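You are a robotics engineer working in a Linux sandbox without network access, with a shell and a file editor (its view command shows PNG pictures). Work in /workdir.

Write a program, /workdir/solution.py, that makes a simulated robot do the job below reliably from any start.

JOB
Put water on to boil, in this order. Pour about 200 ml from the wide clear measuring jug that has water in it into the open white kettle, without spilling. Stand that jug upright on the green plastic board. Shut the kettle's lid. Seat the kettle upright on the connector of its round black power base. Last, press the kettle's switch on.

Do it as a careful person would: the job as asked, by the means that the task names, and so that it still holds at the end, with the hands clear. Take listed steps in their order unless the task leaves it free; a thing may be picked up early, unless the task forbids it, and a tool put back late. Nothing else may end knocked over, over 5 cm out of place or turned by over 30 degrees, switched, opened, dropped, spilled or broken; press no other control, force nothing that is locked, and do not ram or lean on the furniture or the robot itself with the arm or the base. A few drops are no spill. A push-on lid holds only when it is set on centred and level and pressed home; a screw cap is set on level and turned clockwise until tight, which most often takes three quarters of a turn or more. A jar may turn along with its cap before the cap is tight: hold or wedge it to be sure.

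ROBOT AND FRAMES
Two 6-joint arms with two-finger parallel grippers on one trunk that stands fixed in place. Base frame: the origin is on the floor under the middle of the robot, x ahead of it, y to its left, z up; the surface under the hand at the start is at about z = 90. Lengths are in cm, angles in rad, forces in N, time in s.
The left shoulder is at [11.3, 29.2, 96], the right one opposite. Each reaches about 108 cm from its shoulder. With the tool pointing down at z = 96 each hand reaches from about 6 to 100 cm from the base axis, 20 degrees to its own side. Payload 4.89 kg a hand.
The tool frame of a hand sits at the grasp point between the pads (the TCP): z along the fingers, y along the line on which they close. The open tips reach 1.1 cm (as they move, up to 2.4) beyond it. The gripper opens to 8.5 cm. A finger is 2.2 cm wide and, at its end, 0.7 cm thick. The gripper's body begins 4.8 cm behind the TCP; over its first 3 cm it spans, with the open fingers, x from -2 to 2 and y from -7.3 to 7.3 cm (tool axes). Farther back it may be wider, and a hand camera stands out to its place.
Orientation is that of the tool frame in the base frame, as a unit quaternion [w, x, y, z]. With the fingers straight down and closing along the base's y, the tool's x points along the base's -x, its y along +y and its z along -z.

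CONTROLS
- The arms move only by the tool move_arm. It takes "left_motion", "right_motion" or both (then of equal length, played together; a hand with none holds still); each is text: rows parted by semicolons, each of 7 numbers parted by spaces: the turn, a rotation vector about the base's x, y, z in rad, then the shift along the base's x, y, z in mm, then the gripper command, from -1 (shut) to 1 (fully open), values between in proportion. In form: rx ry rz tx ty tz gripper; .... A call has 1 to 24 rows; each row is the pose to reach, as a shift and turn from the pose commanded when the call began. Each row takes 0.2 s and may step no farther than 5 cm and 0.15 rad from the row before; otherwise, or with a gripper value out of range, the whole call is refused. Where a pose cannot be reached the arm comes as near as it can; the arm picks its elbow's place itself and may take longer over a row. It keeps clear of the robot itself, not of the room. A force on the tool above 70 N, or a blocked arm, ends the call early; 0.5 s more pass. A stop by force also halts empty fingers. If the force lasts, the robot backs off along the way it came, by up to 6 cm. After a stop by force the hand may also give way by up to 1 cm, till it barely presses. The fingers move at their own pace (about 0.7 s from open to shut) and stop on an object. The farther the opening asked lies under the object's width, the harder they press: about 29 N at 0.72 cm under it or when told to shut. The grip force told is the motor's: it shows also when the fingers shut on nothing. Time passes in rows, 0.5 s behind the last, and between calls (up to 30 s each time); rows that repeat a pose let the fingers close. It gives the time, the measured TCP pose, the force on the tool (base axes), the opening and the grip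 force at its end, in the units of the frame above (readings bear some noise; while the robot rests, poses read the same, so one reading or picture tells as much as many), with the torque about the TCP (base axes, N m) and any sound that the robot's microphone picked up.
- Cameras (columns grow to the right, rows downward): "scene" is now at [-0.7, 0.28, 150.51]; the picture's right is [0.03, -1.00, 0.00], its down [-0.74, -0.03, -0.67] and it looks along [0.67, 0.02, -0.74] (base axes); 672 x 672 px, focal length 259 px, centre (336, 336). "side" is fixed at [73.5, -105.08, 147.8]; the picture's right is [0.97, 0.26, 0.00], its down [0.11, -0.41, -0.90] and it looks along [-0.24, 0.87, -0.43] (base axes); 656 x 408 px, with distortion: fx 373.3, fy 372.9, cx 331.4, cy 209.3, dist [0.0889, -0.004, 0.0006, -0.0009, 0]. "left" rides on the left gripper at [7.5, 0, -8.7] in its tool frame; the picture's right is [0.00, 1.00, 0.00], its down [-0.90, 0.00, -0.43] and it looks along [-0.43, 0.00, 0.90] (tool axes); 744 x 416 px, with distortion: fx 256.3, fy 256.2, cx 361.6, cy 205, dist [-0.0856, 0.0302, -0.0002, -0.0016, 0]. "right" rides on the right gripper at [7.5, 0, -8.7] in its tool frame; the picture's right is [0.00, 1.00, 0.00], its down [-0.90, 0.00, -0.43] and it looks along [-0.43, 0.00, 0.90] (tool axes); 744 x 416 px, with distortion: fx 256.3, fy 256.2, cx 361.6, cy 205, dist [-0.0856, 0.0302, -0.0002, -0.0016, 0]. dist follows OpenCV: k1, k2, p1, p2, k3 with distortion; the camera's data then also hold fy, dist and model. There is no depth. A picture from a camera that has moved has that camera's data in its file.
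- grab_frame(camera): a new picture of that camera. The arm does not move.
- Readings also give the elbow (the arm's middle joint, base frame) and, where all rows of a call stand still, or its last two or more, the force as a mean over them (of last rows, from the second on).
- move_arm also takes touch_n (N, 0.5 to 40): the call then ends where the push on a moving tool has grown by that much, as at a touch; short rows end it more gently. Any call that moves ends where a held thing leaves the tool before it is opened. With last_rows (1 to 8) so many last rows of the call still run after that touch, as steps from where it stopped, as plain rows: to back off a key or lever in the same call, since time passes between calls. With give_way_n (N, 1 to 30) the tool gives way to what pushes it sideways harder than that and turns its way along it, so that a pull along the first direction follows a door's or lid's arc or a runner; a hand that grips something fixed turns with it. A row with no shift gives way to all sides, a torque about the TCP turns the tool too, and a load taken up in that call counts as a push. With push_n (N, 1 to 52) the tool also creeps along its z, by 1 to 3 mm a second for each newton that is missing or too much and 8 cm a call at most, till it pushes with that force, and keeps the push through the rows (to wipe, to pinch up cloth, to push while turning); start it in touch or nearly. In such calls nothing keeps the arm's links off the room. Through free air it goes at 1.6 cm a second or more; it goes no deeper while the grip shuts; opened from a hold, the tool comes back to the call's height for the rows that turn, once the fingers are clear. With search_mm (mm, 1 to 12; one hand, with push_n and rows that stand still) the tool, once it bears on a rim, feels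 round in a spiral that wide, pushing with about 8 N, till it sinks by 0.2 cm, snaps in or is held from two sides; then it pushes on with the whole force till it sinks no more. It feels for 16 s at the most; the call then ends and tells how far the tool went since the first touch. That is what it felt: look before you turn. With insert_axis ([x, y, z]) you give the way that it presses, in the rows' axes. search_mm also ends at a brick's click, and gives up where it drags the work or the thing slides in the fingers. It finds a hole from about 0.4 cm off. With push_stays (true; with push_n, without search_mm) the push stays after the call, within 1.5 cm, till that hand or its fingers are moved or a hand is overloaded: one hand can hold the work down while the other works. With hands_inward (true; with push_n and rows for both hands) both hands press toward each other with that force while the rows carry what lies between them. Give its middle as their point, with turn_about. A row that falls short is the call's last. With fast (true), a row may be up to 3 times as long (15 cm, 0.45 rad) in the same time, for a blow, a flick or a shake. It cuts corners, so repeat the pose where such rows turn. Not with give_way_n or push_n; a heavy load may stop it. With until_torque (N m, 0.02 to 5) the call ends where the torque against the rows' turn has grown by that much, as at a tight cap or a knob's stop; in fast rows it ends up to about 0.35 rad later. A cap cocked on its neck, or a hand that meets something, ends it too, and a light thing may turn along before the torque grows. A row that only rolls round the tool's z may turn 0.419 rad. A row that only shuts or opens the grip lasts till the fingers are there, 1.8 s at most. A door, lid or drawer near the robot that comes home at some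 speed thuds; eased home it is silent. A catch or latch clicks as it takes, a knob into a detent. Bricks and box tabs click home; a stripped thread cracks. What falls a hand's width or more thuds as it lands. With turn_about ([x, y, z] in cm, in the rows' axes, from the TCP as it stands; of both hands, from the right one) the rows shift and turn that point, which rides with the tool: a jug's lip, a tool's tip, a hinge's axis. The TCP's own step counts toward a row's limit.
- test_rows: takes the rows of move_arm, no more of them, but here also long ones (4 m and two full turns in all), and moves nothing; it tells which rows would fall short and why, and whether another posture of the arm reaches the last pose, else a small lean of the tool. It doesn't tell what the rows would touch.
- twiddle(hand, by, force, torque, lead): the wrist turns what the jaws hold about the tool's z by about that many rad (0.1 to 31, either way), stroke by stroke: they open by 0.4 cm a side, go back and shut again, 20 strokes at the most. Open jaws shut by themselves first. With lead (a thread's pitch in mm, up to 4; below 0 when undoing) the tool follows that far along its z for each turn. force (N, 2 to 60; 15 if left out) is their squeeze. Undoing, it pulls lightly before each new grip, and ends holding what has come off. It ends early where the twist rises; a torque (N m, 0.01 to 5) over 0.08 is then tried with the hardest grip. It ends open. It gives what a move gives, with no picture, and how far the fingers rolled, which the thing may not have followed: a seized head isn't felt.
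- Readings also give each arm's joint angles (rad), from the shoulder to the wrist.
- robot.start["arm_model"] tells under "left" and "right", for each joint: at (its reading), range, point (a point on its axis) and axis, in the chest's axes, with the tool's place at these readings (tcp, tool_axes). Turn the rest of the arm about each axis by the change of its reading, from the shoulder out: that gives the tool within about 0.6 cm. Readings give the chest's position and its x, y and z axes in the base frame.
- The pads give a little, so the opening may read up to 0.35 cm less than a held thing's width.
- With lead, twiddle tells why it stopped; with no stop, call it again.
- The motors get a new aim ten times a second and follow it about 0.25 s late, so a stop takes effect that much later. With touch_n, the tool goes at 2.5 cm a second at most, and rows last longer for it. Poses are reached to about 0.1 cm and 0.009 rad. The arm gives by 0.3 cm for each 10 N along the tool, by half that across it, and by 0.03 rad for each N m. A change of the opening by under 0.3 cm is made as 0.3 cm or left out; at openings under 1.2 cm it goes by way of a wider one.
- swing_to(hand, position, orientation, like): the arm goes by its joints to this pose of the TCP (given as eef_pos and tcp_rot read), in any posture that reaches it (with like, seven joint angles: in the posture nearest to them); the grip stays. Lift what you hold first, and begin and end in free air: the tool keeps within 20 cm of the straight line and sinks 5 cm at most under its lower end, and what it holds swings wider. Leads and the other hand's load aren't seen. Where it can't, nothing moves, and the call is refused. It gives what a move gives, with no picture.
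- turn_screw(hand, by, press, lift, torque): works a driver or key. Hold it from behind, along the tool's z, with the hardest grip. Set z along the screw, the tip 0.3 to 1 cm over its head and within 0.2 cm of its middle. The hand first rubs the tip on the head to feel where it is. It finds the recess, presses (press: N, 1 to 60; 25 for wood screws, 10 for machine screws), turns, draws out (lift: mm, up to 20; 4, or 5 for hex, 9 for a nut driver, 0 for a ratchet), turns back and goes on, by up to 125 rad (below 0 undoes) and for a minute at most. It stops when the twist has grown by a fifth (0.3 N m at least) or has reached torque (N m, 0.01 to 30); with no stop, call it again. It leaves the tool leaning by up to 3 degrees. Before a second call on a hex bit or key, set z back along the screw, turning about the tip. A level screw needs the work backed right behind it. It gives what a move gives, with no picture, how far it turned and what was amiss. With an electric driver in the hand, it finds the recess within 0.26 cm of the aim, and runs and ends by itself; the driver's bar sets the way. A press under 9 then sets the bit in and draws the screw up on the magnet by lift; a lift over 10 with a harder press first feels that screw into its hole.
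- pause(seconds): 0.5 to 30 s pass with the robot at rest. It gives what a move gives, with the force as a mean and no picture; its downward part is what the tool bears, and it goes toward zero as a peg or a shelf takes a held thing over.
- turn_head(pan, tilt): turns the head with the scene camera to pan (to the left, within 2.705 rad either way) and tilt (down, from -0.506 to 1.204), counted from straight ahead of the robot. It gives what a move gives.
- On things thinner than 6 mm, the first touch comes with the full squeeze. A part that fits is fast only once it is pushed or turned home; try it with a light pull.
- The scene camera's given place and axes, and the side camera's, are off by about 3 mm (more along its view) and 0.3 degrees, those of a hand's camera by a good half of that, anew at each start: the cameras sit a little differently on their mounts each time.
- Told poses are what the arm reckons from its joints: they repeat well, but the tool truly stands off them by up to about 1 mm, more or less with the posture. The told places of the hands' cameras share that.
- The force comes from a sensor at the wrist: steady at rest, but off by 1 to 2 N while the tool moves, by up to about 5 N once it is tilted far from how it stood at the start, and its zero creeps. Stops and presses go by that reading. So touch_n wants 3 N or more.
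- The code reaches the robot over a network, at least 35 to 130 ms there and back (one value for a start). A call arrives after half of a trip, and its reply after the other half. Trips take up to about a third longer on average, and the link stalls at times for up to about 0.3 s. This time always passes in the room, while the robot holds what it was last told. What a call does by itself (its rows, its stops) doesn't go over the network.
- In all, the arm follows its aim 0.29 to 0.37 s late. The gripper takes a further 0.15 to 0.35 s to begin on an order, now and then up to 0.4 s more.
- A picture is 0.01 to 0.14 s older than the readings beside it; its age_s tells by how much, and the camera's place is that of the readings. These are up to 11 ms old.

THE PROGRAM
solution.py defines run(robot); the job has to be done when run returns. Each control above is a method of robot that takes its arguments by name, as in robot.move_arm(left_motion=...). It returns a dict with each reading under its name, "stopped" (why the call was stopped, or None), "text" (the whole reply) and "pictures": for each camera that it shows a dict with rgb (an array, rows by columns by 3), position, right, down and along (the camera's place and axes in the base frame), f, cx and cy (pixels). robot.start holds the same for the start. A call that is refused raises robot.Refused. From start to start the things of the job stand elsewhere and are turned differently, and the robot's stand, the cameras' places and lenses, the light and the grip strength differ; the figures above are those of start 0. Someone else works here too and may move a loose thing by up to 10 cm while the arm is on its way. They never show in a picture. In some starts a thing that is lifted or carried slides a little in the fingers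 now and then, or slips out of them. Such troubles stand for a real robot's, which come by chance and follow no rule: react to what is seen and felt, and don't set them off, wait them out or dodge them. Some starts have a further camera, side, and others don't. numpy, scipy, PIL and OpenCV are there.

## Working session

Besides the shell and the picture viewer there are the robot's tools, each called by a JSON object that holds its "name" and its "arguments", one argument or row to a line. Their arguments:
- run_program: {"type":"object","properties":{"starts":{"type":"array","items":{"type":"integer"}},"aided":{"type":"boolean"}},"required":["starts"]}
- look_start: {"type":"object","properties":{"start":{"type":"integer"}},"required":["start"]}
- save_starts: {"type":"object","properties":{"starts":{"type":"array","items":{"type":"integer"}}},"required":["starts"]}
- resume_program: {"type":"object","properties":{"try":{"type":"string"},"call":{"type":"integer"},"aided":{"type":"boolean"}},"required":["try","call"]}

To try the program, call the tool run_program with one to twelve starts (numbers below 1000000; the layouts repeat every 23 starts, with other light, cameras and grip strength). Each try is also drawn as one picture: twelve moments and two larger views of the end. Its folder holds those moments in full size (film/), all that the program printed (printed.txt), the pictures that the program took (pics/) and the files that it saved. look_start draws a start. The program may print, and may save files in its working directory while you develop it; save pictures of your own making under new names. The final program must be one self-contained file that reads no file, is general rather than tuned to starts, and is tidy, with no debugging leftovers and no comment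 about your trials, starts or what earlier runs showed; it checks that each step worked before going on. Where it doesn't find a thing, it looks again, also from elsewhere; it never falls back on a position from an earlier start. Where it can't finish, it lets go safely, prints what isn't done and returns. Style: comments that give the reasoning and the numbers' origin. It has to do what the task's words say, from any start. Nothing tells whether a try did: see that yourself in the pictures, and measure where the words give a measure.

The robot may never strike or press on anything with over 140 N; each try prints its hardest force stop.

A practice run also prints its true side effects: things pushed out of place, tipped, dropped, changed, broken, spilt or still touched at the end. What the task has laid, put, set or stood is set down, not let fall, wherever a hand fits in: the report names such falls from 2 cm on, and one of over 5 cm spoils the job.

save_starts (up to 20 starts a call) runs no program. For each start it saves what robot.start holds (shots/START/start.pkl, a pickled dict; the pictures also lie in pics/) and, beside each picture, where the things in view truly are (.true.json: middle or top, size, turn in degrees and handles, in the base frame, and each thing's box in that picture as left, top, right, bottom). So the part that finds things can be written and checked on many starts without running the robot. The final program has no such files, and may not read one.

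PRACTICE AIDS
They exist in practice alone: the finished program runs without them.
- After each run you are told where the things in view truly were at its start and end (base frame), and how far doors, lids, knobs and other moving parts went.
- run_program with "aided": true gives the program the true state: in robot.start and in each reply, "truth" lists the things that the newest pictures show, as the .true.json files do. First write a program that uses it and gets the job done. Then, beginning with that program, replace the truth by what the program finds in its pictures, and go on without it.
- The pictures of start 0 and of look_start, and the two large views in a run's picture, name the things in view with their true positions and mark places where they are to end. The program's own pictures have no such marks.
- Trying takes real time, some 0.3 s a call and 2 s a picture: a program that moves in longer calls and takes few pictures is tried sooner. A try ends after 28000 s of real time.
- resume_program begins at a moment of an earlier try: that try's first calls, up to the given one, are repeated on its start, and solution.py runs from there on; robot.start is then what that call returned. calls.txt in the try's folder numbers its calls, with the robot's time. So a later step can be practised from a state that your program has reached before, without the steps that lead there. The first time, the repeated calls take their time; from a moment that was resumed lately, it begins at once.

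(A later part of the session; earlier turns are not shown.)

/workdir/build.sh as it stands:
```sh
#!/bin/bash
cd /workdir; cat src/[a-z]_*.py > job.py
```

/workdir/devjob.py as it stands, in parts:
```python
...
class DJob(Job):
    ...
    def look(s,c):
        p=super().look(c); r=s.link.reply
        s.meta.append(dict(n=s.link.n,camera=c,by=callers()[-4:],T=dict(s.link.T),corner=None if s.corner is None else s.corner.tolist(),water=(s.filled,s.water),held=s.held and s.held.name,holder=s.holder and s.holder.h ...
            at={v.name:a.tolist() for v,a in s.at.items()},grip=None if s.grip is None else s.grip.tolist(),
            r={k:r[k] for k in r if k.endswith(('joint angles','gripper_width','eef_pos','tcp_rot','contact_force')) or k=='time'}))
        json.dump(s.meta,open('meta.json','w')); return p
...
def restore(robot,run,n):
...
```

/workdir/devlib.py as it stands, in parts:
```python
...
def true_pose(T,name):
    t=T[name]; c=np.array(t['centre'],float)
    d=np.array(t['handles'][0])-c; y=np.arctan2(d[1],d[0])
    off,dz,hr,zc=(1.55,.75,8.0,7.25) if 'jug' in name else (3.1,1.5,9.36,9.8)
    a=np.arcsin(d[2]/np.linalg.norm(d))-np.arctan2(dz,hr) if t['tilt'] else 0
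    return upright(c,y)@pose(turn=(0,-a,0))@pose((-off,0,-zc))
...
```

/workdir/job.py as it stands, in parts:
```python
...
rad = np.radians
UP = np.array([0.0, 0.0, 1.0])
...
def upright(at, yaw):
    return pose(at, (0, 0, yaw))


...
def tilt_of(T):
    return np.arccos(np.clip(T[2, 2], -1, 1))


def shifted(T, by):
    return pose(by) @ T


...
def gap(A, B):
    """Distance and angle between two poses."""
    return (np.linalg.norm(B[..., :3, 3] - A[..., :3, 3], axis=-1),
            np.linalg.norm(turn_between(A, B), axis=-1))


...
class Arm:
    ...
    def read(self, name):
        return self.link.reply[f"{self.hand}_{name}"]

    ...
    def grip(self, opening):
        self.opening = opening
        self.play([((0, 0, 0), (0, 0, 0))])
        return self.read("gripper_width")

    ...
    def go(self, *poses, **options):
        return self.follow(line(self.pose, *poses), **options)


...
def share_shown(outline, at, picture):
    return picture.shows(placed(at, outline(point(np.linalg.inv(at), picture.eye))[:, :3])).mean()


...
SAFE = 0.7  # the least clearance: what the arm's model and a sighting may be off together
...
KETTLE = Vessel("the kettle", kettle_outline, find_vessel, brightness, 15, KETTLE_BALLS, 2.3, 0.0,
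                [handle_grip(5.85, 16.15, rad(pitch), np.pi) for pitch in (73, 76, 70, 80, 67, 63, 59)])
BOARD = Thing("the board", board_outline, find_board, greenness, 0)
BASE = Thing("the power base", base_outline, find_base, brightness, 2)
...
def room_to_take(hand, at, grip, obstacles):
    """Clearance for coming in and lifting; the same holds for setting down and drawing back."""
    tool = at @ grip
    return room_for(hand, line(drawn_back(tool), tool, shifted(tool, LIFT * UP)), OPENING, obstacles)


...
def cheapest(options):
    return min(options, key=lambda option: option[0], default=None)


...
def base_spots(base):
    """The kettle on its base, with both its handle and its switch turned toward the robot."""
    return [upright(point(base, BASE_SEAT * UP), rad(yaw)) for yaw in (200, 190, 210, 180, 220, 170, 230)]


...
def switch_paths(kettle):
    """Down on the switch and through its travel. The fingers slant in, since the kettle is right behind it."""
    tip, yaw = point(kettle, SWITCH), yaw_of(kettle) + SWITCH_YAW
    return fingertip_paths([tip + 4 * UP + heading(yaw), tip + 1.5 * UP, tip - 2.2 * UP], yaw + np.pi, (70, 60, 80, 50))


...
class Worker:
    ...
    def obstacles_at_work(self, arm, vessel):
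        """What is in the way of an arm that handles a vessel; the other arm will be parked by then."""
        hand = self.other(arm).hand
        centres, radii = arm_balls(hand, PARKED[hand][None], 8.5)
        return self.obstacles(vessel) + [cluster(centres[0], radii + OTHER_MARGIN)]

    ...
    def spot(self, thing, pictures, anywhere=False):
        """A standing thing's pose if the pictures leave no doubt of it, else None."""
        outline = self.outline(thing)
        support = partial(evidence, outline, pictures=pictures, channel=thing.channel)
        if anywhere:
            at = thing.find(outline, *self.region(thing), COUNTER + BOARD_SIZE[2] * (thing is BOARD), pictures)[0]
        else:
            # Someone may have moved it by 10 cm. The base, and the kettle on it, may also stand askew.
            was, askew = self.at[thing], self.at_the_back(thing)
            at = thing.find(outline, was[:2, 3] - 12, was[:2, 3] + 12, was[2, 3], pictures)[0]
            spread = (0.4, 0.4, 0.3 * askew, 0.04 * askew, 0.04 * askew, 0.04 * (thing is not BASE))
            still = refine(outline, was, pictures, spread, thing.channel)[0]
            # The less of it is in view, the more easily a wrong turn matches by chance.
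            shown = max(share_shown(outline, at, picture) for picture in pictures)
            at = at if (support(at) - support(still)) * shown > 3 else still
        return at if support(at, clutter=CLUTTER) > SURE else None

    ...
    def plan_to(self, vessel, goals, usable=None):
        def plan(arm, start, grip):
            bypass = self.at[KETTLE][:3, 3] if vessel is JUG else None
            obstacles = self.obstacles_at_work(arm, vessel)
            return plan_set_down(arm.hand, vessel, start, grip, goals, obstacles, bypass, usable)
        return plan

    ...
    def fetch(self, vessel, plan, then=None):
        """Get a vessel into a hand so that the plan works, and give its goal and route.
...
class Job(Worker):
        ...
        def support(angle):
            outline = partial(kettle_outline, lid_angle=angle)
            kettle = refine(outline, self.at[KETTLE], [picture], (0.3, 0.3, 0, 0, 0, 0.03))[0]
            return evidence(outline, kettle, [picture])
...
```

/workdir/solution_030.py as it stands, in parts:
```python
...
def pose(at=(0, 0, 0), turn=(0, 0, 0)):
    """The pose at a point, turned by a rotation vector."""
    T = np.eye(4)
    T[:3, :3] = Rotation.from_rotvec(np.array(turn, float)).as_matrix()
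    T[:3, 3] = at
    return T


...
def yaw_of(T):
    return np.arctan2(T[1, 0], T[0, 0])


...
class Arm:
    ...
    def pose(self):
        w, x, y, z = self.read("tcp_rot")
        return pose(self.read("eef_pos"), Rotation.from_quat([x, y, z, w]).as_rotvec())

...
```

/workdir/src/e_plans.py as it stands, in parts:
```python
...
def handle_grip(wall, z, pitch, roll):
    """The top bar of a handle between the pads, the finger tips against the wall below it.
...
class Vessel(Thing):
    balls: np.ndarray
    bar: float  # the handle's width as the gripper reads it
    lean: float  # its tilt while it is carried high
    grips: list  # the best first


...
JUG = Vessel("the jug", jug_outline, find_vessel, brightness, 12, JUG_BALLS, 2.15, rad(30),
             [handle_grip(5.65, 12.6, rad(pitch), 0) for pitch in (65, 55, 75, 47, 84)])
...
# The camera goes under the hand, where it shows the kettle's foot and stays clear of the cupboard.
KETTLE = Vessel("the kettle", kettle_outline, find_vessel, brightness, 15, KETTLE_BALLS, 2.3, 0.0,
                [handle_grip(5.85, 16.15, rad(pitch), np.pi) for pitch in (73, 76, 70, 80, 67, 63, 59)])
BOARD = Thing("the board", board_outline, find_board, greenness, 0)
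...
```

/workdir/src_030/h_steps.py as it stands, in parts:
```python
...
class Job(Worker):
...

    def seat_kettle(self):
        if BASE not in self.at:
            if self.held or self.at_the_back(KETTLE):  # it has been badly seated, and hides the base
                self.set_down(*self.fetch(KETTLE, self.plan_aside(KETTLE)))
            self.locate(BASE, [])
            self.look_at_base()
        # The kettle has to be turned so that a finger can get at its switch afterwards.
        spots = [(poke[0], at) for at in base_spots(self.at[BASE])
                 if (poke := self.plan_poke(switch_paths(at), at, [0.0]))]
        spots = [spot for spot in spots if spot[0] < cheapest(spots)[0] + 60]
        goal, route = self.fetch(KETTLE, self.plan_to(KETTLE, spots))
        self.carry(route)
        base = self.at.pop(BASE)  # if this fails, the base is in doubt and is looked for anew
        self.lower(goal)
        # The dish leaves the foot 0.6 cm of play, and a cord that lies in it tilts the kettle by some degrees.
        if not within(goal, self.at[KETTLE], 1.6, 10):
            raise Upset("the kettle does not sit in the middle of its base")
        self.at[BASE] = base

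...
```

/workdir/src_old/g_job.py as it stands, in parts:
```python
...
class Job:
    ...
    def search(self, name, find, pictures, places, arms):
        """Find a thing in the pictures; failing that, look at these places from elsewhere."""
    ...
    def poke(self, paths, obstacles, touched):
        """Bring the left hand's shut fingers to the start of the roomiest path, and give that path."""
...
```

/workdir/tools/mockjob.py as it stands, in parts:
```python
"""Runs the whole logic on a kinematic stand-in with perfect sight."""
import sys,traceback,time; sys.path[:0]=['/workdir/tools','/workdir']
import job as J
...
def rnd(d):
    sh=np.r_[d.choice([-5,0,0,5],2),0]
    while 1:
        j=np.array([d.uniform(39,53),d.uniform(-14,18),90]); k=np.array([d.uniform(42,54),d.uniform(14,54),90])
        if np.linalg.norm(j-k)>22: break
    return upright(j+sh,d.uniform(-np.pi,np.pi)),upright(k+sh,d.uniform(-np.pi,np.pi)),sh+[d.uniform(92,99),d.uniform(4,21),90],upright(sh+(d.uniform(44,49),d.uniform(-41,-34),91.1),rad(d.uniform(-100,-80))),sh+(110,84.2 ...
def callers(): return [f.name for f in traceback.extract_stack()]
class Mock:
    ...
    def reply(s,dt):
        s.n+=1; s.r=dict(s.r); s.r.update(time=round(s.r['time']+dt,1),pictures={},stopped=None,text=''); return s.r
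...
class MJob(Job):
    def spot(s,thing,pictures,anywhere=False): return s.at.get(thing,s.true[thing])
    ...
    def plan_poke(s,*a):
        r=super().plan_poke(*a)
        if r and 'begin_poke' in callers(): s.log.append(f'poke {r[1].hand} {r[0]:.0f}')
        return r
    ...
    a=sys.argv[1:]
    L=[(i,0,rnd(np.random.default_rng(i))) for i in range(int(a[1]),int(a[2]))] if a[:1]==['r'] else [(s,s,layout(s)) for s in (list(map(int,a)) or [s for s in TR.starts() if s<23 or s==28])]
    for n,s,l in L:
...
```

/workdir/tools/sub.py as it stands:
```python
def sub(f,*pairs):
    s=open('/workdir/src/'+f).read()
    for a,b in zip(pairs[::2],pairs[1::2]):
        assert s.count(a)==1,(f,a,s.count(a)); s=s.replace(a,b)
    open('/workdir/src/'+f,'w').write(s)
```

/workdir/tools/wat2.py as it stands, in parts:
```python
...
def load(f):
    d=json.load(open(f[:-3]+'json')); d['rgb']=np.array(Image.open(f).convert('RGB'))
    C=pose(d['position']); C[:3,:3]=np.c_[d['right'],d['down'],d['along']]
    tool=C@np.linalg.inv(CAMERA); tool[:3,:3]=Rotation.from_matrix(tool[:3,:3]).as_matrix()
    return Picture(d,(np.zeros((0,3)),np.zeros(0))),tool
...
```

```bash
cd /workdir; cat > /tmp/e.py <<'EOF'
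import sys; sys.path[:0]=['/workdir/tools']
from sub import sub
sub('h_steps.py','''    def seat_kettle(self):
''','''    def seats(self):
        """The turns (cost, pose) in which a hand can seat the kettle, and a finger can then get at its switch."""
        spots = []
        for at in base_spots(self.at[BASE]):
            room = max(room_to_take(arm.hand, at, grip, self.obstacles_at_work(arm, KETTLE))
                       for arm in (self.left, self.right) for grip in KETTLE.grips)
            if room >= SAFE and (poke := self.plan_poke(switch_paths(at), at, [0.0])):
                spots.append((poke[0], at))
        return [spot for spot in spots if spot[0] < cheapest(spots)[0] + 60]

    def seat_kettle(self):
''','''        # The kettle has to be turned so that a finger can get at its switch afterwards.
        spots = [(poke[0], at) for at in base_spots(self.at[BASE])
                 if (poke := self.plan_poke(switch_paths(at), at, [0.0]))]
        spots = [spot for spot in spots if spot[0] < cheapest(spots)[0] + 60]
        goal, route = self.fetch(KETTLE, self.plan_to(KETTLE, spots))
''','''        goal, route = self.fetch(KETTLE, self.plan_to(KETTLE, self.seats()))
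''')
s=open('/workdir/tools/mockjob.py').read()
s=s.replace("def callers()",'''def real(d):
    c=np.r_[d.choice([105,110,110,115]),d.choice([79.2,84.2,84.2,89.2]),90]
    while 1:
        j=np.array([d.uniform(-71.5,-60),d.uniform(-95,-72),0]); k=np.array([d.uniform(-69.5,-58.5),d.uniform(-66,-36),0])
        if np.linalg.norm(j-k)>22: break
    return upright(j+c,d.uniform(-np.pi,np.pi)),upright(k+c,d.uniform(-np.pi,np.pi)),c+[d.uniform(-18.5,-10.5),d.uniform(-81,-62),0],upright(c+(d.uniform(-66.5,-61),d.uniform(-126,-118),1.1),rad(d.uniform(-100,-80))),c
def callers()''',1).replace("L=[(i,0,rnd(np.random.default_rng(i)))","L=[(i,0,(real if i>=1000 else rnd)(np.random.default_rng(i)))")
open('/workdir/tools/mockjob.py','w').write(s)
EOF
python /tmp/e.py; ./build.sh; export OMP_NUM_THREADS=1; (python tools/mockjob.py r 132 133; python tools/mockjob.py r 138 139) | cut -c1-600 & python tools/mockjob.py r 155 156 | cut -c1-600; wait; cd tools; nohup python mockjob.py r 1000 1060 > /tmp/r1.txt 2>&1 &
cd /workdir/tools; OMP_NUM_THREADS=1 nohup python mockjob.py r 1060 1120 > /tmp/r2.txt 2>&1 &
sleep 1
```

```text
132 [55.  5.] 40 [58. 42.] 14 ('take jug left 65^; to 46,25 y238 n33 z107 x46 hi4 lowtip0; to 50,-39 y135 n31 z107 x46 hi4 lowtip0; poke left 9; take kettle left 80^; to 51,49 y0 n7 z93 x51 hi0 lowtip0; take kettle left 63v; to 104,15 y190 n36 z102 x51 hi0 lowtip0; poke left 70', 150, 59, 365.0) 24
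138 [50.  4.] 33 [53. 49.] 54 ('take jug left 65^; to 44,29 y245 n31 z107 x44 hi4 lowtip0; to 47,-38 y135 n33 z107 x44 hi4 lowtip0; poke left 2; take kettle left 70v; to 93,5 y180 n39 z104 x53 hi0 lowtip0; poke left 3', 131, 52, 317.8) 17
155 [46. -2.] 81 [45. 24.] -104 ('take jug right 84^; to 41,-2 y30 n12 z94 x41 hi0 lowtip0; take jug left 65^; to 60,38 y43 n26 z107 x41 hi20 lowtip0; to 41,-38 y45 n39 z107 x41 hi21 lowtip0; poke left 1; take kettle left 67v; to 93,10 y210 n31 z104 x45 hi0 lowtip0; poke left 7', 152, 59, 376.6) 45
```

```bash
cd /workdir; cat > /tmp/e.py <<'EOF'
import sys; sys.path[:0]=['/workdir/tools']
from sub import sub
sub('g_job.py','''            # The less of it is in view, the more easily a wrong turn matches by chance.
            shown = max(share_shown(outline, at, picture) for picture in pictures)
            at = at if (support(at) - support(still)) * shown > 3 else still
''','''            lead = support(at) - support(still)
            if gap(at, still)[0] < 1.5:  # the less of it is in view, the more easily a wrong turn matches by chance
                lead *= max(share_shown(outline, at, picture) for picture in pictures)
            at = at if lead > 3 else still
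''')
EOF
python /tmp/e.py; ./build.sh; printf "import sys; sys.path.insert(0,'/workdir')\nfrom devjob import run\n" > solution.py; awk 'length>120' job.py
```

```text
(no output)
```

{"name": "run_program", "arguments": {
  "starts": [2314,2322,2319],
  "aided": true
}}

```text
start 2314: the program ran to its end; ended at 341 s after 144 calls; force stops 0; side effects: none; picture: runs/032_start2314/film.png
truly, at the start (base frame, cm): measuring jug middle [45.3, -0.9, 97.2], turned -87.0 degrees; kettle middle [52.4, 22.5, 99.8], turned -5.0 degrees; plastic board middle [50.4, -34.3, 90.5], turned 99.0 degrees; kettle lid middle [54.6, 22.4, 115.6], turned to 81.8 degrees (shut 0.0, open 82.0); kettle base middle [103.3, 17.6, 91.1], turned -145.0 degrees; kettle switch middle [54.0, 12.7, 92.2], turned to 0.0 degrees (shut 0.0, open 14.0)
truly, at the end (base frame, cm): measuring jug middle [48.9, -33.9, 98.3], turned 151.0 degrees; kettle middle [100.2, 17.0, 101.4], turned -170.0 degrees; plastic board middle [50.4, -34.3, 90.5], turned 99.0 degrees; kettle lid middle [103.0, 17.4, 111.5], turned to -0.0 degrees (shut 0.0, open 82.0); kettle base middle [103.3, 17.6, 91.1], turned -145.0 degrees; kettle switch middle [96.3, 26.0, 92.9], turned to 14.0 degrees (shut 0.0, open 14.0)
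truly, parts that move: kettle lid turns from 0 (shut) to 82 (open) degrees: 81.8 at the start, -0 to 81.8 on the way, -0 at the end; kettle switch turns from 0 (shut) to 14 (open) degrees: 0 at the start, 0 to 14 on the way, 14 at the end; top drawer slides from 0 (shut) to 420 (open) mm: 0 at the start, 0 to 0 on the way, 0 at the end; dial turns from 0 (shut) to 355 (open) degrees: 0 at the start, 0 to 0 on the way, 0 at the end; blender speed dial turns from 0 (shut) to 120 (open) degrees: 0 at the start, 0 to 0 on the way, 0 at the end; kitchen scale tare button slides from 0 (shut) to 2 (open) mm: -0 at the start, -0 to -0 on the way, -0 at the end
Poured about 204 of 262 ml.
The kettle is on.
cpu 75 wall 1039

start 2322: the program ran to its end; ended at 319 s after 132 calls; force stops 0; side effects: none; picture: runs/032_start2322/film.png
truly, at the start (base frame, cm): measuring jug middle [44.9, -0.1, 97.2], turned 133.0 degrees; kettle middle [45.6, 41.2, 99.8], turned 128.0 degrees; plastic board middle [48.8, -36.0, 90.5], turned -90.0 degrees; kettle lid middle [44.2, 42.8, 115.6], turned to 81.8 degrees (shut 0.0, open 82.0); kettle base middle [96.8, 11.4, 91.1], turned -73.0 degrees; kettle switch middle [51.6, 49.0, 92.2], turned to 0.0 degrees (shut 0.0, open 14.0)
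truly, at the end (base frame, cm): measuring jug middle [47.3, -34.6, 98.3], turned 136.0 degrees; kettle middle [93.6, 11.4, 101.4], turned -180.0 degrees; plastic board middle [48.8, -36.0, 90.5], turned -90.0 degrees; kettle lid middle [96.4, 11.4, 111.5], turned to -0.0 degrees (shut 0.0, open 82.0); kettle base middle [96.8, 11.4, 91.1], turned -73.0 degrees; kettle switch middle [91.3, 20.9, 92.9], turned to 14.0 degrees (shut 0.0, open 14.0)
truly, parts that move: kettle lid turns from 0 (shut) to 82 (open) degrees: 81.8 at the start, -0 to 81.8 on the way, -0 at the end; kettle switch turns from 0 (shut) to 14 (open) degrees: 0 at the start, 0 to 14 on the way, 14 at the end; dial turns from 0 (shut) to 355 (open) degrees: 0 at the start, 0 to 0 on the way, 0 at the end; top drawer slides from 0 (shut) to 420 (open) mm: 0 at the start, 0 to 0 on the way, 0 at the end; blender speed dial turns from 0 (shut) to 120 (open) degrees: 0 at the start, 0 to 0 on the way, 0 at the end; kitchen scale tare button slides from 0 (shut) to 2 (open) mm: -0 at the start, -0 to -0 on the way, -0 at the end
Poured about 200 of 276 ml.
The kettle is on.
cpu 73 wall 992

start 2319: the program ran to its end; ended at 356 s after 153 calls; force stops 0; side effects: none; picture: runs/032_start2319/film.png
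truly, at the start (base frame, cm): measuring jug middle [42.8, 0.1, 97.2], turned 2.0 degrees; kettle middle [44.2, 49.2, 99.8], turned 73.0 degrees; plastic board middle [48.8, -36.0, 90.5], turned -90.0 degrees; kettle lid middle [44.8, 51.3, 115.6], turned to 81.8 degrees (shut 0.0, open 82.0); kettle base middle [95.1, 6.0, 91.1], turned 83.0 degrees; kettle switch middle [54.2, 48.7, 92.2], turned to 0.0 degrees (shut 0.0, open 14.0)
truly, at the end (base frame, cm): measuring jug middle [49.7, -34.1, 98.3], turned 60.0 degrees; kettle middle [91.8, 6.1, 101.4], turned 180.0 degrees; plastic board middle [48.8, -36.0, 90.5], turned -90.0 degrees; kettle lid middle [94.6, 6.0, 111.5], turned to -0.0 degrees (shut 0.0, open 82.0); kettle base middle [95.1, 6.0, 91.1], turned 83.0 degrees; kettle switch middle [89.5, 15.7, 92.9], turned to 14.0 degrees (shut 0.0, open 14.0)
truly, parts that move: kettle lid turns from 0 (shut) to 82 (open) degrees: 81.8 at the start, -0 to 81.8 on the way, -0 at the end; kettle switch turns from 0 (shut) to 14 (open) degrees: 0 at the start, 0 to 14 on the way, 14 at the end; dial turns from 0 (shut) to 355 (open) degrees: 0 at the start, 0 to 0 on the way, 0 at the end; top drawer slides from 0 (shut) to 420 (open) mm: 0 at the start, 0 to 0 on the way, 0 at the end; blender speed dial turns from 0 (shut) to 120 (open) degrees: 0 at the start, 0 to 0 on the way, 0 at the end; kitchen scale tare button slides from 0 (shut) to 2 (open) mm: -0 at the start, -0 to -0 on the way, -0 at the end; second drawer slides from 0 (shut) to 420 (open) mm: 0 at the start, 0 to 0 on the way, 0 at the end
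Poured about 202 of 238 ml.
Going on from a new look: the fingers have missed the handle of the kettle.
Going on from a new look: the fingers have missed the handle of the kettle.
The kettle is on.
cpu 84 wall 1099
```

```bash
cd /workdir; cp solution_030.py solution.py; sed -n '/seat_kettle/,$p' runs/032_start2319/log.txt | cut -c1-220 | head -50; echo; sed -n '/seat_kettle/,$p' runs/032_start2314/log.txt | cut -c1-220 | head -24;  cat /tmp/r1.txt /tmp/r2.txt | grep -c .; grep -E "Not done|Traceback|Error|MOCK|Going" /tmp/r1.txt /tmp/r2.txt | cut -c1-400
```

```text
[86] t=193.0 ===== seat_kettle
[89] t=199.1   spot power base seat_kettle/locate 1 [94.7  6.  90.1] y-0 t1.6 err [-0.4   0.04] ev 20
[92] t=202.3   spot power base look_at_base/locate 1 [94.4  6.  90.2] y0 t0.7 err [-0.67 -0.01] ev 27
[96] t=214.8   spot kettle look_closely/locate 2 [43.7 46.1 90. ] y74 t0.0 err [-0.02 -0.47  0.  ] [0.  0.  1.3] ev 41
[96] t=214.8 take left the kettle 70 cam -1.0
[100] t=228.2   spot kettle take/locate 1 [43.5 46.6 90. ] y73 t0.0 err [ 0.36 -0.1   0.  ] [0.  0.  0.7] ev 32
Going on from a new look: the fingers have missed the handle of the kettle.
[109] t=248.3   spot kettle look_closely/locate 2 [43.5 46.3 90. ] y73 t0.0 err [ 0.12 -0.06  0.  ] [0. 0. 0.] ev 40
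[109] t=248.3 take left the kettle 70 cam -1.0
[112] t=253.8   spot kettle take/locate 1 [43.5 46.6 90. ] y73 t0.0 err [0.38 0.   0.  ] [ 0.   0.  -0.4] ev 34
Going on from a new look: the fingers have missed the handle of the kettle.
[121] t=274.9   spot kettle look_closely/locate 2 [43.5 46.3 90. ] y73 t0.0 err [-0.03 -0.14  0.  ] [0.  0.  0.3] ev 36
[121] t=274.9 take left the kettle 70 cam -1.0
[124] t=280.6   spot kettle take/locate 1 [43.5 46.6 90. ] y73 t0.0 err [ 0.28 -0.1   0.  ] [0.  0.  0.4] ev 33
[130] t=293.8   hold [43.7 46.6 93.2] y73 t0.3 err [ 0.31 -0.06  0.11] [-0.3  0.2 -0.1] grip [ 7.62 16.01] 70.6 2.56
[130] t=293.8 carry to None [94.42  5.98 94.79] 180 route 39 z 104.0
[132] t=297.4   hold [ 45.2  43.5 104.5] y91 t0.4 err [0.38 0.   0.11] [ 0.4 -0.1  0.6] grip [ 7.6  15.96] 70.6 2.56
[134] t=301.4   hold [ 55.1  26.3 104.5] y115 t0.3 err [ 0.4  -0.07  0.1 ] [-0.2 -0.2  0.5] grip [ 7.59 15.91] 70.3 2.56
[136] t=305.1   hold [ 63.5  11.  104.5] y135 t1.1 err [0.39 0.17 0.05] [ 0.1  1.1 -0.2] grip [ 7.28 16.12] 71.4 2.56
[138] t=309.9   hold [ 80.4   6.2 104.5] y160 t1.4 err [0.64 0.   0.06] [-0.3 -0.7  0.4] grip [ 7.51 15.9 ] 70.3 2.56
[140] t=313.6   hold [94.4  5.9 94.8] y180 t0.3 err [0.49 0.09 0.14] [ 0.2  0.2 -0. ] grip [ 7.47 15.9 ] 70.3 2.56
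   [142] t=320.0 stopped in row 17 (left hand): the force on the tool changed by as muc [] [86.88, 6.06, 107.6] [1.5, -0.5, -6.8]
[142] t=320.0 let go [94.5  6.  91.8] y-180 t0.5 err [0.52 0.05 0.14] [-0.2 -0.1  0. ] [1.5, -0.5, -6.8]
[145] t=325.4   spot kettle lower/locate 1 [94.1  6.1 91.9] y180 t1.3 err [ 0.76 -0.01  0.32] [-0.2 -1.3 -0.2] ev 23
[145] t=325.4 ===== press_switch
[148] t=333.4   spot kettle press_switch/begin_poke 1 [94.4  6.6 91.9] y180 t1.1 err [ 0.47 -0.49  0.33] [ 0.3 -1.  -0.1] ev 13
[148] t=333.4 poke left z [ 0.17 -0.3  -0.94] x [-0.47  0.82 -0.34]
   [150] t=345.4 None ['heard: click'] [88.71, 15.81, 95.58] [-1.2, -0.4, 7.4]
The kettle is on.
[152] t=350.3 ===== withdraw

[81] t=194.8 ===== seat_kettle
[84] t=200.1   spot power base seat_kettle/locate 1 [103.   17.5  89.8] y-0 t0.5 err [-0.27 -0.08] ev 16
[87] t=203.8   spot power base look_at_base/locate 1 [103.2  17.6  89.7] y-0 t0.6 err [-0.07 -0.01] ev 26
[90] t=210.8   spot kettle look_closely/locate 2 [49.2 23.3 90. ] y-5 t0.0 err [-0.18  0.5   0.  ] [ 0.   0.  -0.1] ev 39
[90] t=210.8 take left the kettle 73 cam 1.0
[93] t=219.4   spot kettle take/locate 1 [49.  22.7 90. ] y-9 t0.0 err [-0.3  -0.08  0.  ] [ 0.   0.  -4.4] ev 15
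   [95] t=226.6 stopped in row 21 (left hand): the force on the tool changed by as muc [] [56.79, 22.08, 106.86] [-1.8, 0.8, 0.2]
   [96] t=228.4 stopped in row 6 (left hand): the force on the tool changed by as much [] [56.88, 21.99, 106.51] [-1.1, 0.8, -0.3]
[100] t=232.8   hold [48.8 22.6 92.8] y-5 t0.2 err [-0.3  -0.04 -0.01] [ 0.1  0.2 -0.3] grip [ 8.   16.75] 73.4 2.32
[100] t=232.8 carry to None [50.71 22.56 93.  ] -30 route 8 z 93.0
[102] t=236.1   hold [50.1 22.5 93.1] y-29 t2.1 err [-0.77 -0.32  0.11] [-0.9  1.9  0.1] grip [ 7.98 16.95] 75.3 2.32
   [104] t=242.0 stopped in row 14 (left hand): the force on the tool changed by as muc [] [57.73, 18.67, 107.14] [-2.9, 1.0, -10.1]
[104] t=242.0 let go [50.7 22.7 90.3] y-30 t0.7 err [-0.78 -0.1   0.09] [0.4 2.3 0.6] [-2.9, 1.0, -10.1]
[107] t=246.2   spot kettle lower/locate 1 NONE
[110] t=250.1   spot kettle lower/locate 2 [50.7 22.9 90. ] y-28 t0.0 err [-0.53  0.06  0.  ] [0.  0.  1.8] ev 26
[113] t=255.6   spot kettle look_closely/locate 2 [50.9 23.1 90. ] y-30 t0.0 err [-0.44  0.35  0.  ] [0.  0.  0.6] ev 47
[113] t=255.6 take left the kettle 63 cam -1.0
[117] t=268.5   spot kettle take/locate 1 [51.3 22.7 90. ] y-30 t0.0 err [0.03 0.22 0.  ] [ 0.   0.  -0.4] ev 35
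[123] t=281.0   hold [51.1 23.  92.6] y-31 t0.3 err [-0.14  0.16 -0.28] [0.3 0.1 0.3] grip [ 8.16 16.55] 63.3 2.37
[123] t=281.0 carry to None [103.22  17.57  94.34] -170 route 29 z 102.0
[125] t=284.8   hold [ 56.6  21.7 101.4] y-63 t1.0 err [-0.27  0.11 -0.36] [-0.3  1.5 -0.5] grip [ 7.98 16.78] 64.2 2.37
[127] t=290.0   hold [ 73.4  18.  101.5] y-100 t0.3 err [-0.29  0.19 -0.42] [ 0.2  1.3 -0.5] grip [ 7.92 16.79] 64.3 2.37
[129] t=294.3   hold [ 90.2  17.4 101.5] y-138 t1.0 err [-0.03  0.04 -0.3 ] [-0.3  0.2 -0.4] grip [ 7.9  16.49] 63.4 2.37
[131] t=298.1   hold [103.1  17.7  94.2] y-170 t0.3 err [ 0.18 -0.03 -0.25] [-0.1 -0.3 -0.2] grip [ 7.95 16.53] 63.2 2.37
50
/tmp/r2.txt:1084 [34. 10.] -146 [36. 43.] -167 ('take jug left 65^; to 50,58 y46 n51 z107 x34 hi17 lowtip0; to 40,-29 y45 n43 z107 x40 hi17 lowtip0; poke left 8; Not done, since the arms have no way for the kettle: seating the kettle, pressing the switch.', 106, 48, 254.4) 21
```

```bash
cd /workdir; python - <<'EOF'
import glob,re
for f in sorted(glob.glob('/workdir/runs/0[23][26789]*/log.txt')):
    o=[];cur=None
    for l in open(f):
        m=re.search(r'take (\w+) the (\w+) (\d+) cam (\S+)',l)
        if m: cur=[f'{m[2][0]}{m[3]}{"^" if m[4][0]!="-" else ""}:']; o.append(cur)
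        m=re.search(r' hold .* (\S+)$',l)
        if m and cur is not None and cur[-1]!=m[1]: cur.append(m[1])
    print(f.split('/')[-2],' | '.join(' '.join(c[:7]) for c in o))
EOF
python - <<'EOF'
import json,glob
m=json.load(open('/workdir/runs/032_start2319/meta.json'))
for x in m:
    if 96<=x['n']<=130: print(x['n'],x['by'][-2:],x['r']['left_eef_pos'],x['r']['left_gripper_width'],x['r']['left_contact_force'],x['T']['kettle']['centre'],x['T']['kettle'].get('yaw'))
EOF
sed -n 98,130p runs/032_start2319/calls.txt | tr '\n' ';'
```

```text
027_start60 j65^: 2.12 | k73^: 2.32 | k59: | k59: 2.32
027_start61 j75^: 2.15 2.12 | j65^: 2.2 | j65^: 2.12 2.15 | j65^: 2.15 2.12 2.15 | k73: 2.35
027_start62 j65^: 2.11 | j65^: 2.11 | k67: 2.35
027_start63 j65^: 2.13 2.16 | k70: 2.37
027_start64 j65^: 2.11 2.15 | k70: | k70: | k70: | k70: | k67: | k73^: 2.37 | k67: 2.37
027_start66 j65^: 2.13 2.16 | k67: 2.35
027_start67 j65^: 2.12 2.16 | j65^: 2.12 2.16 | k70: 2.31
027_start68 j65^: 2.11 | k67: 2.33
027_start70 j65^: 2.13 | k67: 2.37
027_start71 j65^: 2.13 2.16 | j65^: 2.16 2.13 | k67: 2.37
027_start74 j65^: 2.12 2.16 | j65^: 2.12 2.16 | j65^: 2.12 2.16 | k63: 2.4 2.32 | k63: 2.36 2.32
027_start82 j65^: 2.13 | k63: 2.52
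032_start2314 j65^: 2.16 2.11 | k73^: 2.32 | k63: 2.37
032_start2319 j65^: 2.16 | k70: | k70: | k70: 2.56
032_start2322 j65^: 2.11 | k67: 2.32
96 ['fetch', 'look_closely'] [52.07, 45.74, 125.32] 4.52 [0.4, -0.3, -0.2] [44.2, 49.2, 99.8] 73.0
100 ['fetch', 'take'] [46.75, 56.39, 114.63] 4.52 [-0.4, -1.1, -0.1] [44.2, 49.2, 99.8] 73.0
103 ['fetch', 'take'] [45.73, 53.92, 106.23] 4.52 [-0.5, -0.7, -0.1] [44.2, 49.2, 99.8] 73.0
108 ['look_closely', 'look_from'] [43.41, 55.05, 125.33] 4.48 [0.0, -1.0, -0.5] [44.3, 49.2, 99.8] 73.0
109 ['fetch', 'look_closely'] [43.41, 55.05, 125.33] 4.48 [0.0, -1.0, -0.5] [44.3, 49.2, 99.8] 73.0
112 ['fetch', 'take'] [46.5, 56.82, 114.56] 4.48 [-0.3, -1.2, 0.5] [44.3, 49.2, 99.8] 73.0
115 ['fetch', 'take'] [45.8, 53.99, 106.17] 4.48 [-0.4, -0.6, 0.2] [44.3, 49.2, 99.8] 73.0
120 ['look_closely', 'look_from'] [43.56, 55.15, 125.33] 4.48 [0.0, -0.4, -0.8] [44.3, 49.3, 99.8] 73.0
121 ['fetch', 'look_closely'] [43.56, 55.15, 125.33] 4.48 [0.0, -0.4, -0.8] [44.3, 49.3, 99.8] 73.0
124 ['fetch', 'take'] [46.56, 56.82, 114.59] 4.48 [-0.3, -0.9, -0.3] [44.3, 49.3, 99.8] 73.0
127 ['fetch', 'take'] [45.75, 53.92, 106.15] 4.48 [0.2, -1.0, -0.5] [44.3, 49.3, 99.8] 73.0
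130 ['take', 'check_hold'] [45.78, 53.98, 109.19] 2.56 [-0.7, -1.1, -11.2] [44.4, 49.3, 102.9] 73.0
98 223.1 s move_arm;99 228.2 s move_arm;100 228.3 s grab_frame;101 230.8 s move_arm;102 235.6 s move_arm;103 235.7 s grab_frame;104 237.9 s move_arm;105 239.2 s move_arm;106 241.7 s move_arm;107 248.3 s move_arm;108 248.4 s grab_frame;109 248.6 s grab_frame;110 252.0 s move_arm;111 253.8 s move_arm;112 253.9 s grab_frame;113 256.1 s move_arm;114 261.0 s move_arm;115 261.1 s grab_frame;116 263.2 s move_arm;117 264.5 s move_arm;118 267.0 s move_arm;119 274.9 s move_arm;120 274.9 s grab_frame;121 275.1 s grab_frame;122 278.9 s move_arm;123 280.6 s move_arm;124 280.7 s grab_frame;125 283.3 s move_arm;126 288.2 s move_arm;127 288.3 s grab_frame;128 290.9 s move_arm;129 293.8 s move_arm;130 293.9 s grab_frame;
```

```bash
cd /workdir; cat > solution.py <<'EOF'
import sys; sys.path.insert(0,'/workdir')
from devjob import *
def run(robot):
    j=restore(robot,'032_start2319',103); a=j.left; a.opening=0
    K=true_pose(j.link.T,'kettle'); g=np.linalg.inv(K)@a.pose
    print('width',a.read('gripper_width'),g[:3,3])
    for dx in (0.25,0.5,-0.2,-0.4):
        a.grip(4.5); a.go(shifted(K@g,dx*K[:3,0]),step=.2,touch_n=6); print(dx,(np.linalg.inv(K)@a.pose)[:3,3],j.link.reply['stopped'],a.grip(0),a.read('contact_force'))
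    a.grip(4.5); a.go(shifted(K@g,0.3*K[:3,0]),step=.2); print(a.grip(0))
    j.look('left'); K=true_pose(j.link.T,'kettle'); print((np.linalg.inv(K)@a.pose)[:3,3])
    T=a.pose
    for P in (shifted(T,3*UP),shifted(T,(0,-10,10)),shifted(T,3*UP)):
        a.go(P,step=2); j.look('left'); K=true_pose(j.link.T,'kettle'); print('held',(np.linalg.inv(K)@a.pose)[:3,3],np.degrees(tilt_of(K)),a.read('gripper_width'))
    a.go(T,step=.3,touch_n=9); a.grip(4.5)
EOF
```

```text
(no output)
```

{"name": "resume_program", "arguments": {
  "try": "032_start2319",
  "call": 104,
  "aided": true
}}

```text
start 2319: the program ran to its end; ended at 273 s after 24 calls; force stops 0; side effects: none; picture: runs/033_start2319/film.png
truly, at the start (base frame, cm): measuring jug middle [42.8, 0.1, 97.2], turned 2.0 degrees; kettle middle [44.2, 49.2, 99.8], turned 73.0 degrees; plastic board middle [48.8, -36.0, 90.5], turned -90.0 degrees; kettle lid middle [44.8, 51.3, 115.6], turned to 81.8 degrees (shut 0.0, open 82.0); kettle base middle [95.1, 6.0, 91.1], turned 83.0 degrees; kettle switch middle [54.2, 48.7, 92.2], turned to 0.0 degrees (shut 0.0, open 14.0)
truly, at the end (base frame, cm): measuring jug middle [49.7, -34.1, 98.3], turned 60.0 degrees; kettle middle [44.2, 49.6, 99.8], turned 74.0 degrees; plastic board middle [48.8, -36.0, 90.5], turned -90.0 degrees; kettle lid middle [43.3, 46.9, 109.9], turned to -0.0 degrees (shut 0.0, open 82.0); kettle base middle [95.1, 6.0, 91.1], turned 83.0 degrees; kettle switch middle [54.1, 49.2, 92.2], turned to 0.0 degrees (shut 0.0, open 14.0); dish cloth middle [69.5, 42.7, 90.4], its own corners [[60.0, 52.2, 90.3], [60.1, 33.3, 90.4], [79.0, 33.6, 90.3], [78.7, 51.9, 90.3]], 100% lying open; kitchen scale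 middle [73.0, 68.0, 90.9], turned -87.0 degrees; blender speed dial middle [83.7, 42.0, 98.5], turned to 0.0 degrees (shut 0.0, open 120.0); mug of coffee middle [69.0, 21.5, 94.7], turned -120.0 degrees
truly, parts that move: kettle lid turns from 0 (shut) to 82 (open) degrees: 81.8 at the start, -0 to 81.8 on the way, -0 at the end; kettle switch turns from 0 (shut) to 14 (open) degrees: 0 at the start, 0 to 0 on the way, 0 at the end; dial turns from 0 (shut) to 355 (open) degrees: 0 at the start, 0 to 0 on the way, 0 at the end; top drawer slides from 0 (shut) to 420 (open) mm: 0 at the start, 0 to 0 on the way, 0 at the end; blender speed dial turns from 0 (shut) to 120 (open) degrees: 0 at the start, 0 to 0 on the way, 0 at the end; kitchen scale tare button slides from 0 (shut) to 2 (open) mm: -0 at the start, -0 to -0 on the way, -0 at the end; second drawer slides from 0 (shut) to 420 (open) mm: 0 at the start, 0 to 0 on the way, 0 at the end
width 2.76 [ 8.   -0.01 15.98]
0.25 [ 8.24 -0.01 15.99] None 2.72 [-0.6, -1.5, -1.8]
0.5 [ 8.41 -0.02 15.97] None 2.68 [-1.1, -2.0, -2.2]
-0.2 [ 7.9  -0.04 15.99] None 2.4 [-2.0, 1.5, 1.2]
-0.4 [ 7.57  0.07 15.98] None 2.4 [0.1, 3.8, 3.1]
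2.56
[ 8.26 -0.02 15.62]
held [ 8.14  0.01 15.57] 3.706748469213471 2.56
held [ 8.14 -0.01 15.49] 2.5215018265236164 2.56
held [ 8.15 -0.   15.55] 3.706748469213471 2.56
   [126] t=271.7 stopped in row 12 (left hand): the force on the tool changed by as muc [] [45.77, 53.97, 106.17] [-0.6, -0.1, -7.5]
```

```bash
cd /workdir; cp solution_030.py solution.py; python - <<'EOF'
import sys; sys.path[:0]=['/workdir/tools']
from sub import sub
sub('e_plans.py','KETTLE_BALLS, 2.3, 0.0','KETTLE_BALLS, 2.5, 0.0','''    bar: float  # the handle's width as the gripper reads it''','''    bar: float  # the handle's width as the gripper reads it; the kettle's grows from 2.3 to 2.75 at the bend''')
EOF
./build.sh; cat /tmp/r1.txt /tmp/r2.txt | grep -c .; grep -E "Not done|Traceback|Error|MOCK|Going" /tmp/r1.txt /tmp/r2.txt | cut -c1-400; cat > tools/why.py <<'EOF'
import sys; sys.path[:0]=['/workdir/tools','/workdir']
from mockjob import *
for a in sys.argv[1:]:
    n,v=int(a[:-1]),{'k':KETTLE,'j':JUG}[a[-1]]
    l=real(np.random.default_rng(n)); m=Mock(0); j=m.job=MJob(m); j.log=[]
    j.true={JUG:l[0],KETTLE:l[1],BASE:pose(l[2]),BOARD:l[3]}; j.corner=l[4]; j.at=dict(j.true)
    if v is KETTLE: j.at[JUG]=upright(l[3][:3,3],2.); j.lid_angle=0.
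    at=j.at[v]; print(n,'corner',l[4],'rel',(at[:3,3]-l[4]).round(1),np.degrees(yaw_of(at)).round(),'base',(l[2]-l[4]).round(1))
    if v is KETTLE: print('seats',[(round(c),round(np.degrees(yaw_of(a)))) for c,a in j.seats()])
    for arm in (j.left,j.right):
        obs=j.obstacles_at_work(arm,v)
        for roll in (0,np.pi):
            o=[]
            for pitch in (47,55,59,63,67,70,73,76,80,84,88):
                g=handle_grip(5.85,16.15,rad(pitch),roll) if v is KETTLE else handle_grip(5.65,12.6,rad(pitch),roll)
                r=[room_to_take(arm.hand,at@upright(0,rad(t)),g,obs) for t in (-4,4)]
                w=''
                if -90<min(r)<SAFE: w=np.argmin([room_to_take(arm.hand,at,g,[b]) for b in obs]+[room_to_take(arm.hand,at,g,[])-.01])
                o.append(f'{pitch}:{min(r):.1f}({w})')
            print(' ',arm.hand,round(roll),len(obs),*o)
EOF
OMP_NUM_THREADS=1 python tools/why.py 1084k
```

```text
120
/tmp/r2.txt:1084 [34. 10.] -146 [36. 43.] -167 ('take jug left 65^; to 50,58 y46 n51 z107 x34 hi17 lowtip0; to 40,-29 y45 n43 z107 x40 hi17 lowtip0; poke left 8; Not done, since the arms have no way for the kettle: seating the kettle, pressing the switch.', 106, 48, 254.4) 21
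/tmp/r2.txt:1104 [44. -1.] -166 [54. 28.] -142 ('take jug left 65^; to 75,26 y354 n42 z107 x44 hi14 lowtip0; to 54,-39 y105 n36 z107 x54 hi13 lowtip0; poke left 1; Not done, since the arms have no way for the kettle: seating the kettle, pressing the switch.', 99, 45, 232.0) 238
/tmp/r2.txt:1115 [41. -8.] 159 [36. 34.] 151 ('take jug left 65^; to 42,14 y287 n27 z107 x41 hi4 lowtip0; to 42,-39 y60 n28 z107 x42 hi4 lowtip0; poke left 10; Not done, since the arms have no way for the kettle: seating the kettle, pressing the switch.', 99, 42, 239.5) 9
1084 corner [105.   89.2  90. ] rel [-69.1 -46.4   0. ] -167.0 base [-17.3 -73.    0. ]
seats [(41, -160), (10, -170), (5, 180), (11, 170)]
  left 0 21 47:-99.0() 55:-99.0() 59:-99.0() 63:-99.0() 67:-99.0() 70:-99.0() 73:-99.0() 76:-6.5(16) 80:-4.4(16) 84:-1.6(16) 88:0.6(16)
  left 3 21 47:-99.0() 55:-99.0() 59:-99.0() 63:-99.0() 67:-99.0() 70:-99.0() 73:-99.0() 76:-6.5(16) 80:-4.4(16) 84:-1.6(16) 88:0.6(16)
  right 0 21 47:-10.4(20) 55:-5.7(20) 59:-3.5(20) 63:-1.4(20) 67:-0.7(20) 70:-99.0() 73:-99.0() 76:-99.0() 80:-99.0() 84:-99.0() 88:-99.0()
  right 3 21 47:-10.4(20) 55:-5.7(20) 59:-3.5(20) 63:-1.4(20) 67:0.2(20) 70:-99.0() 73:-99.0() 76:-99.0() 80:-99.0() 84:-99.0() 88:-99.0()
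```

```bash
cd /workdir; OMP_NUM_THREADS=1 python tools/why.py 1104k 1115k; cat /tmp/r1.txt /tmp/r2.txt | awk '{print $NF}' | sort -n | tail -8 | tr '\n' ' '; cat /tmp/r1.txt /tmp/r2.txt | grep -c "take jug.*take jug";  cat /tmp/r1.txt /tmp/r2.txt | grep -c "take kettle.*take kettle"; cat /tmp/r1.txt /tmp/r2.txt | grep -c noview; cat /tmp/r1.txt /tmp/r2.txt | grep -o "take [a-z]* [a-z]* [0-9]*[v^]" | sort | uniq -c
```

```text
1104 corner [115.   79.2  90. ] rel [-61.3 -51.3   0. ] -142.0 base [-10.9 -77.7   0. ]
seats []
  left 0 21 47:2.7() 55:3.6() 59:4.0() 63:4.3() 67:4.5() 70:4.7() 73:4.9() 76:5.0() 80:5.1() 84:5.1() 88:5.2()
  left 3 21 47:2.8() 55:3.6() 59:4.0() 63:4.3() 67:4.5() 70:4.7() 73:4.9() 76:5.0() 80:5.1() 84:5.1() 88:5.2()
  right 0 21 47:-99.0() 55:-99.0() 59:-99.0() 63:-99.0() 67:-99.0() 70:-99.0() 73:-99.0() 76:-99.0() 80:-99.0() 84:-99.0() 88:-99.0()
  right 3 21 47:5.0() 55:5.0() 59:5.1() 63:5.1() 67:5.1() 70:5.1() 73:5.1() 76:5.2() 80:5.2() 84:5.2() 88:5.2()
1115 corner [105.   79.2  90. ] rel [-69.4 -45.2   0. ] 151.0 base [-12.5 -79.3   0. ]
seats [(5, -160), (6, -170), (6, -150), (10, 180), (15, 170)]
  left 0 21 47:-99.0() 55:-99.0() 59:-99.0() 63:-99.0() 67:-99.0() 70:-99.0() 73:-6.9(16) 76:-5.6(16) 80:-2.4(16) 84:1.5() 88:5.2()
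  left 3 21 47:-99.0() 55:-99.0() 59:-99.0() 63:-99.0() 67:-99.0() 70:-99.0() 73:-6.9(16) 76:-5.6(16) 80:-2.4(16) 84:1.5() 88:5.2()
  right 0 21 47:-99.0() 55:-99.0() 59:-99.0() 63:-99.0() 67:-99.0() 70:-99.0() 73:-99.0() 76:-99.0() 80:-99.0() 84:-99.0() 88:-99.0()
  right 3 21 47:-99.0() 55:-99.0() 59:-99.0() 63:-99.0() 67:-99.0() 70:-99.0() 73:-99.0() 76:-99.0() 80:-99.0() 84:-99.0() 88:-99.0()
132 141 148 178 207 226 238 284 33
12
4
      2 take jug left 47^
    121 take jug left 65^
     17 take jug left 75^
      7 take jug left 84^
      6 take jug right 65^
      5 take kettle left 59v
     20 take kettle left 63v
     39 take kettle left 67v
     25 take kettle left 70v
      8 take kettle left 73^
     30 take kettle left 73v
      2 take kettle left 76v
```

```bash
cd /workdir; python - <<'EOF'
import sys; sys.path[:0]=['/workdir/tools']
from sub import sub
sub('e_plans.py','(73, 76, 70, 80, 67, 63, 59)','(73, 76, 70, 80, 67, 63, 59, 54, 85)')
EOF
./build.sh; export OMP_NUM_THREADS=1; (python tools/mockjob.py r 1084 1085; python tools/mockjob.py r 1115 1116) | cut -c1-600 & python tools/mockjob.py r 1104 1105 | cut -c1-600; wait; grep noview /tmp/r1.txt /tmp/r2.txt | cut -c1-330; sed -n '/^KETTLE = /,+2p' job.py
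```

```text
1104 [44. -1.] -166 [54. 28.] -142 ('take jug left 65^; to 75,26 y354 n42 z107 x44 hi14 lowtip0; to 54,-39 y105 n36 z107 x54 hi13 lowtip0; poke left 1; take kettle left 54v; to 104,1 y170 n35 z104 x54 hi0 lowtip0; poke left 19', 133, 55, 316.7) 17
1084 [34. 10.] -146 [36. 43.] -167 ('take jug left 65^; to 50,58 y46 n51 z107 x34 hi17 lowtip0; to 40,-29 y45 n43 z107 x40 hi17 lowtip0; poke left 8; Not done, since the arms have no way for the kettle: seating the kettle, pressing the switch.', 106, 48, 254.4) 12
1115 [41. -8.] 159 [36. 34.] 151 ('take jug left 65^; to 42,14 y287 n27 z107 x41 hi4 lowtip0; to 42,-39 y60 n28 z107 x42 hi4 lowtip0; poke left 10; take kettle left 85v; to 41,34 y180 n9 z93 x36 hi0 lowtip0; take kettle left 67v; to 93,-0 y190 n37 z104 x41 hi0 lowtip0; poke left 4', 152, 60, 359.5) 15
/tmp/r1.txt:1007 [43. -1.] 142 [38. 31.] -18 ('take jug right 65^; to 41,-1 y120 n7 z93 x41 hi0 lowtip0; noview left look_closely; take jug left 65^; to 28,49 y118 n45 z107 x28 hi29 lowtip0; to 39,-36 y45 n58 z107 x28 hi27 lowtip0; poke left 1; take kettle left 70v; to 88,5 y180 n34 z104 x38 hi0 lowtip0; poke left 3', 164, 68, 3
/tmp/r1.txt:1058 [45. -5.] 140 [54. 28.] -55 ('take jug right 65^; to 51,-5 y120 n7 z93 x45 hi0 lowtip0; noview left look_closely; take jug left 65^; to 53,49 y92 n37 z107 x36 hi11 lowtip0; to 53,-39 y120 n51 z107 x36 hi12 lowtip0; poke left 1; take kettle left 59v; to 100,-2 y170 n34 z104 x54 hi0 lowtip0; poke left 8', 156, 64,
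/tmp/r2.txt:1091 [40. -3.] 143 [41. 38.] 78 ('take jug right 65^; to 46,-3 y120 n7 z93 x40 hi0 lowtip0; noview left look_closely; take jug left 65^; to 49,18 y291 n38 z107 x46 hi4 lowtip0; to 45,-41 y60 n30 z107 x45 hi4 lowtip0; poke left 2; take kettle left 70v; to 93,5 y180 n37 z104 x41 hi0 lowtip0; poke left 3', 154, 61, 372.
/tmp/r2.txt:1116 [40.  7.] 146 [46. 45.] 80 ('take jug right 65^; to 41,7 y120 n8 z93 x40 hi0 lowtip0; noview left look_closely; take jug left 65^; to 42,25 y260 n44 z107 x41 hi4 lowtip0; to 41,-31 y135 n28 z107 x41 hi4 lowtip0; poke left 2; take kettle left 67v; to 93,25 y190 n35 z104 x46 hi0 lowtip0; poke left 25', 153, 60, 37
KETTLE = Vessel("the kettle", kettle_outline, find_vessel, brightness, 15, KETTLE_BALLS, 2.5, 0.0,
                [handle_grip(5.85, 16.15, rad(pitch), np.pi) for pitch in (73, 76, 70, 80, 67, 63, 59, 54, 85)])
BOARD = Thing("the board", board_outline, find_board, greenness, 0)
```

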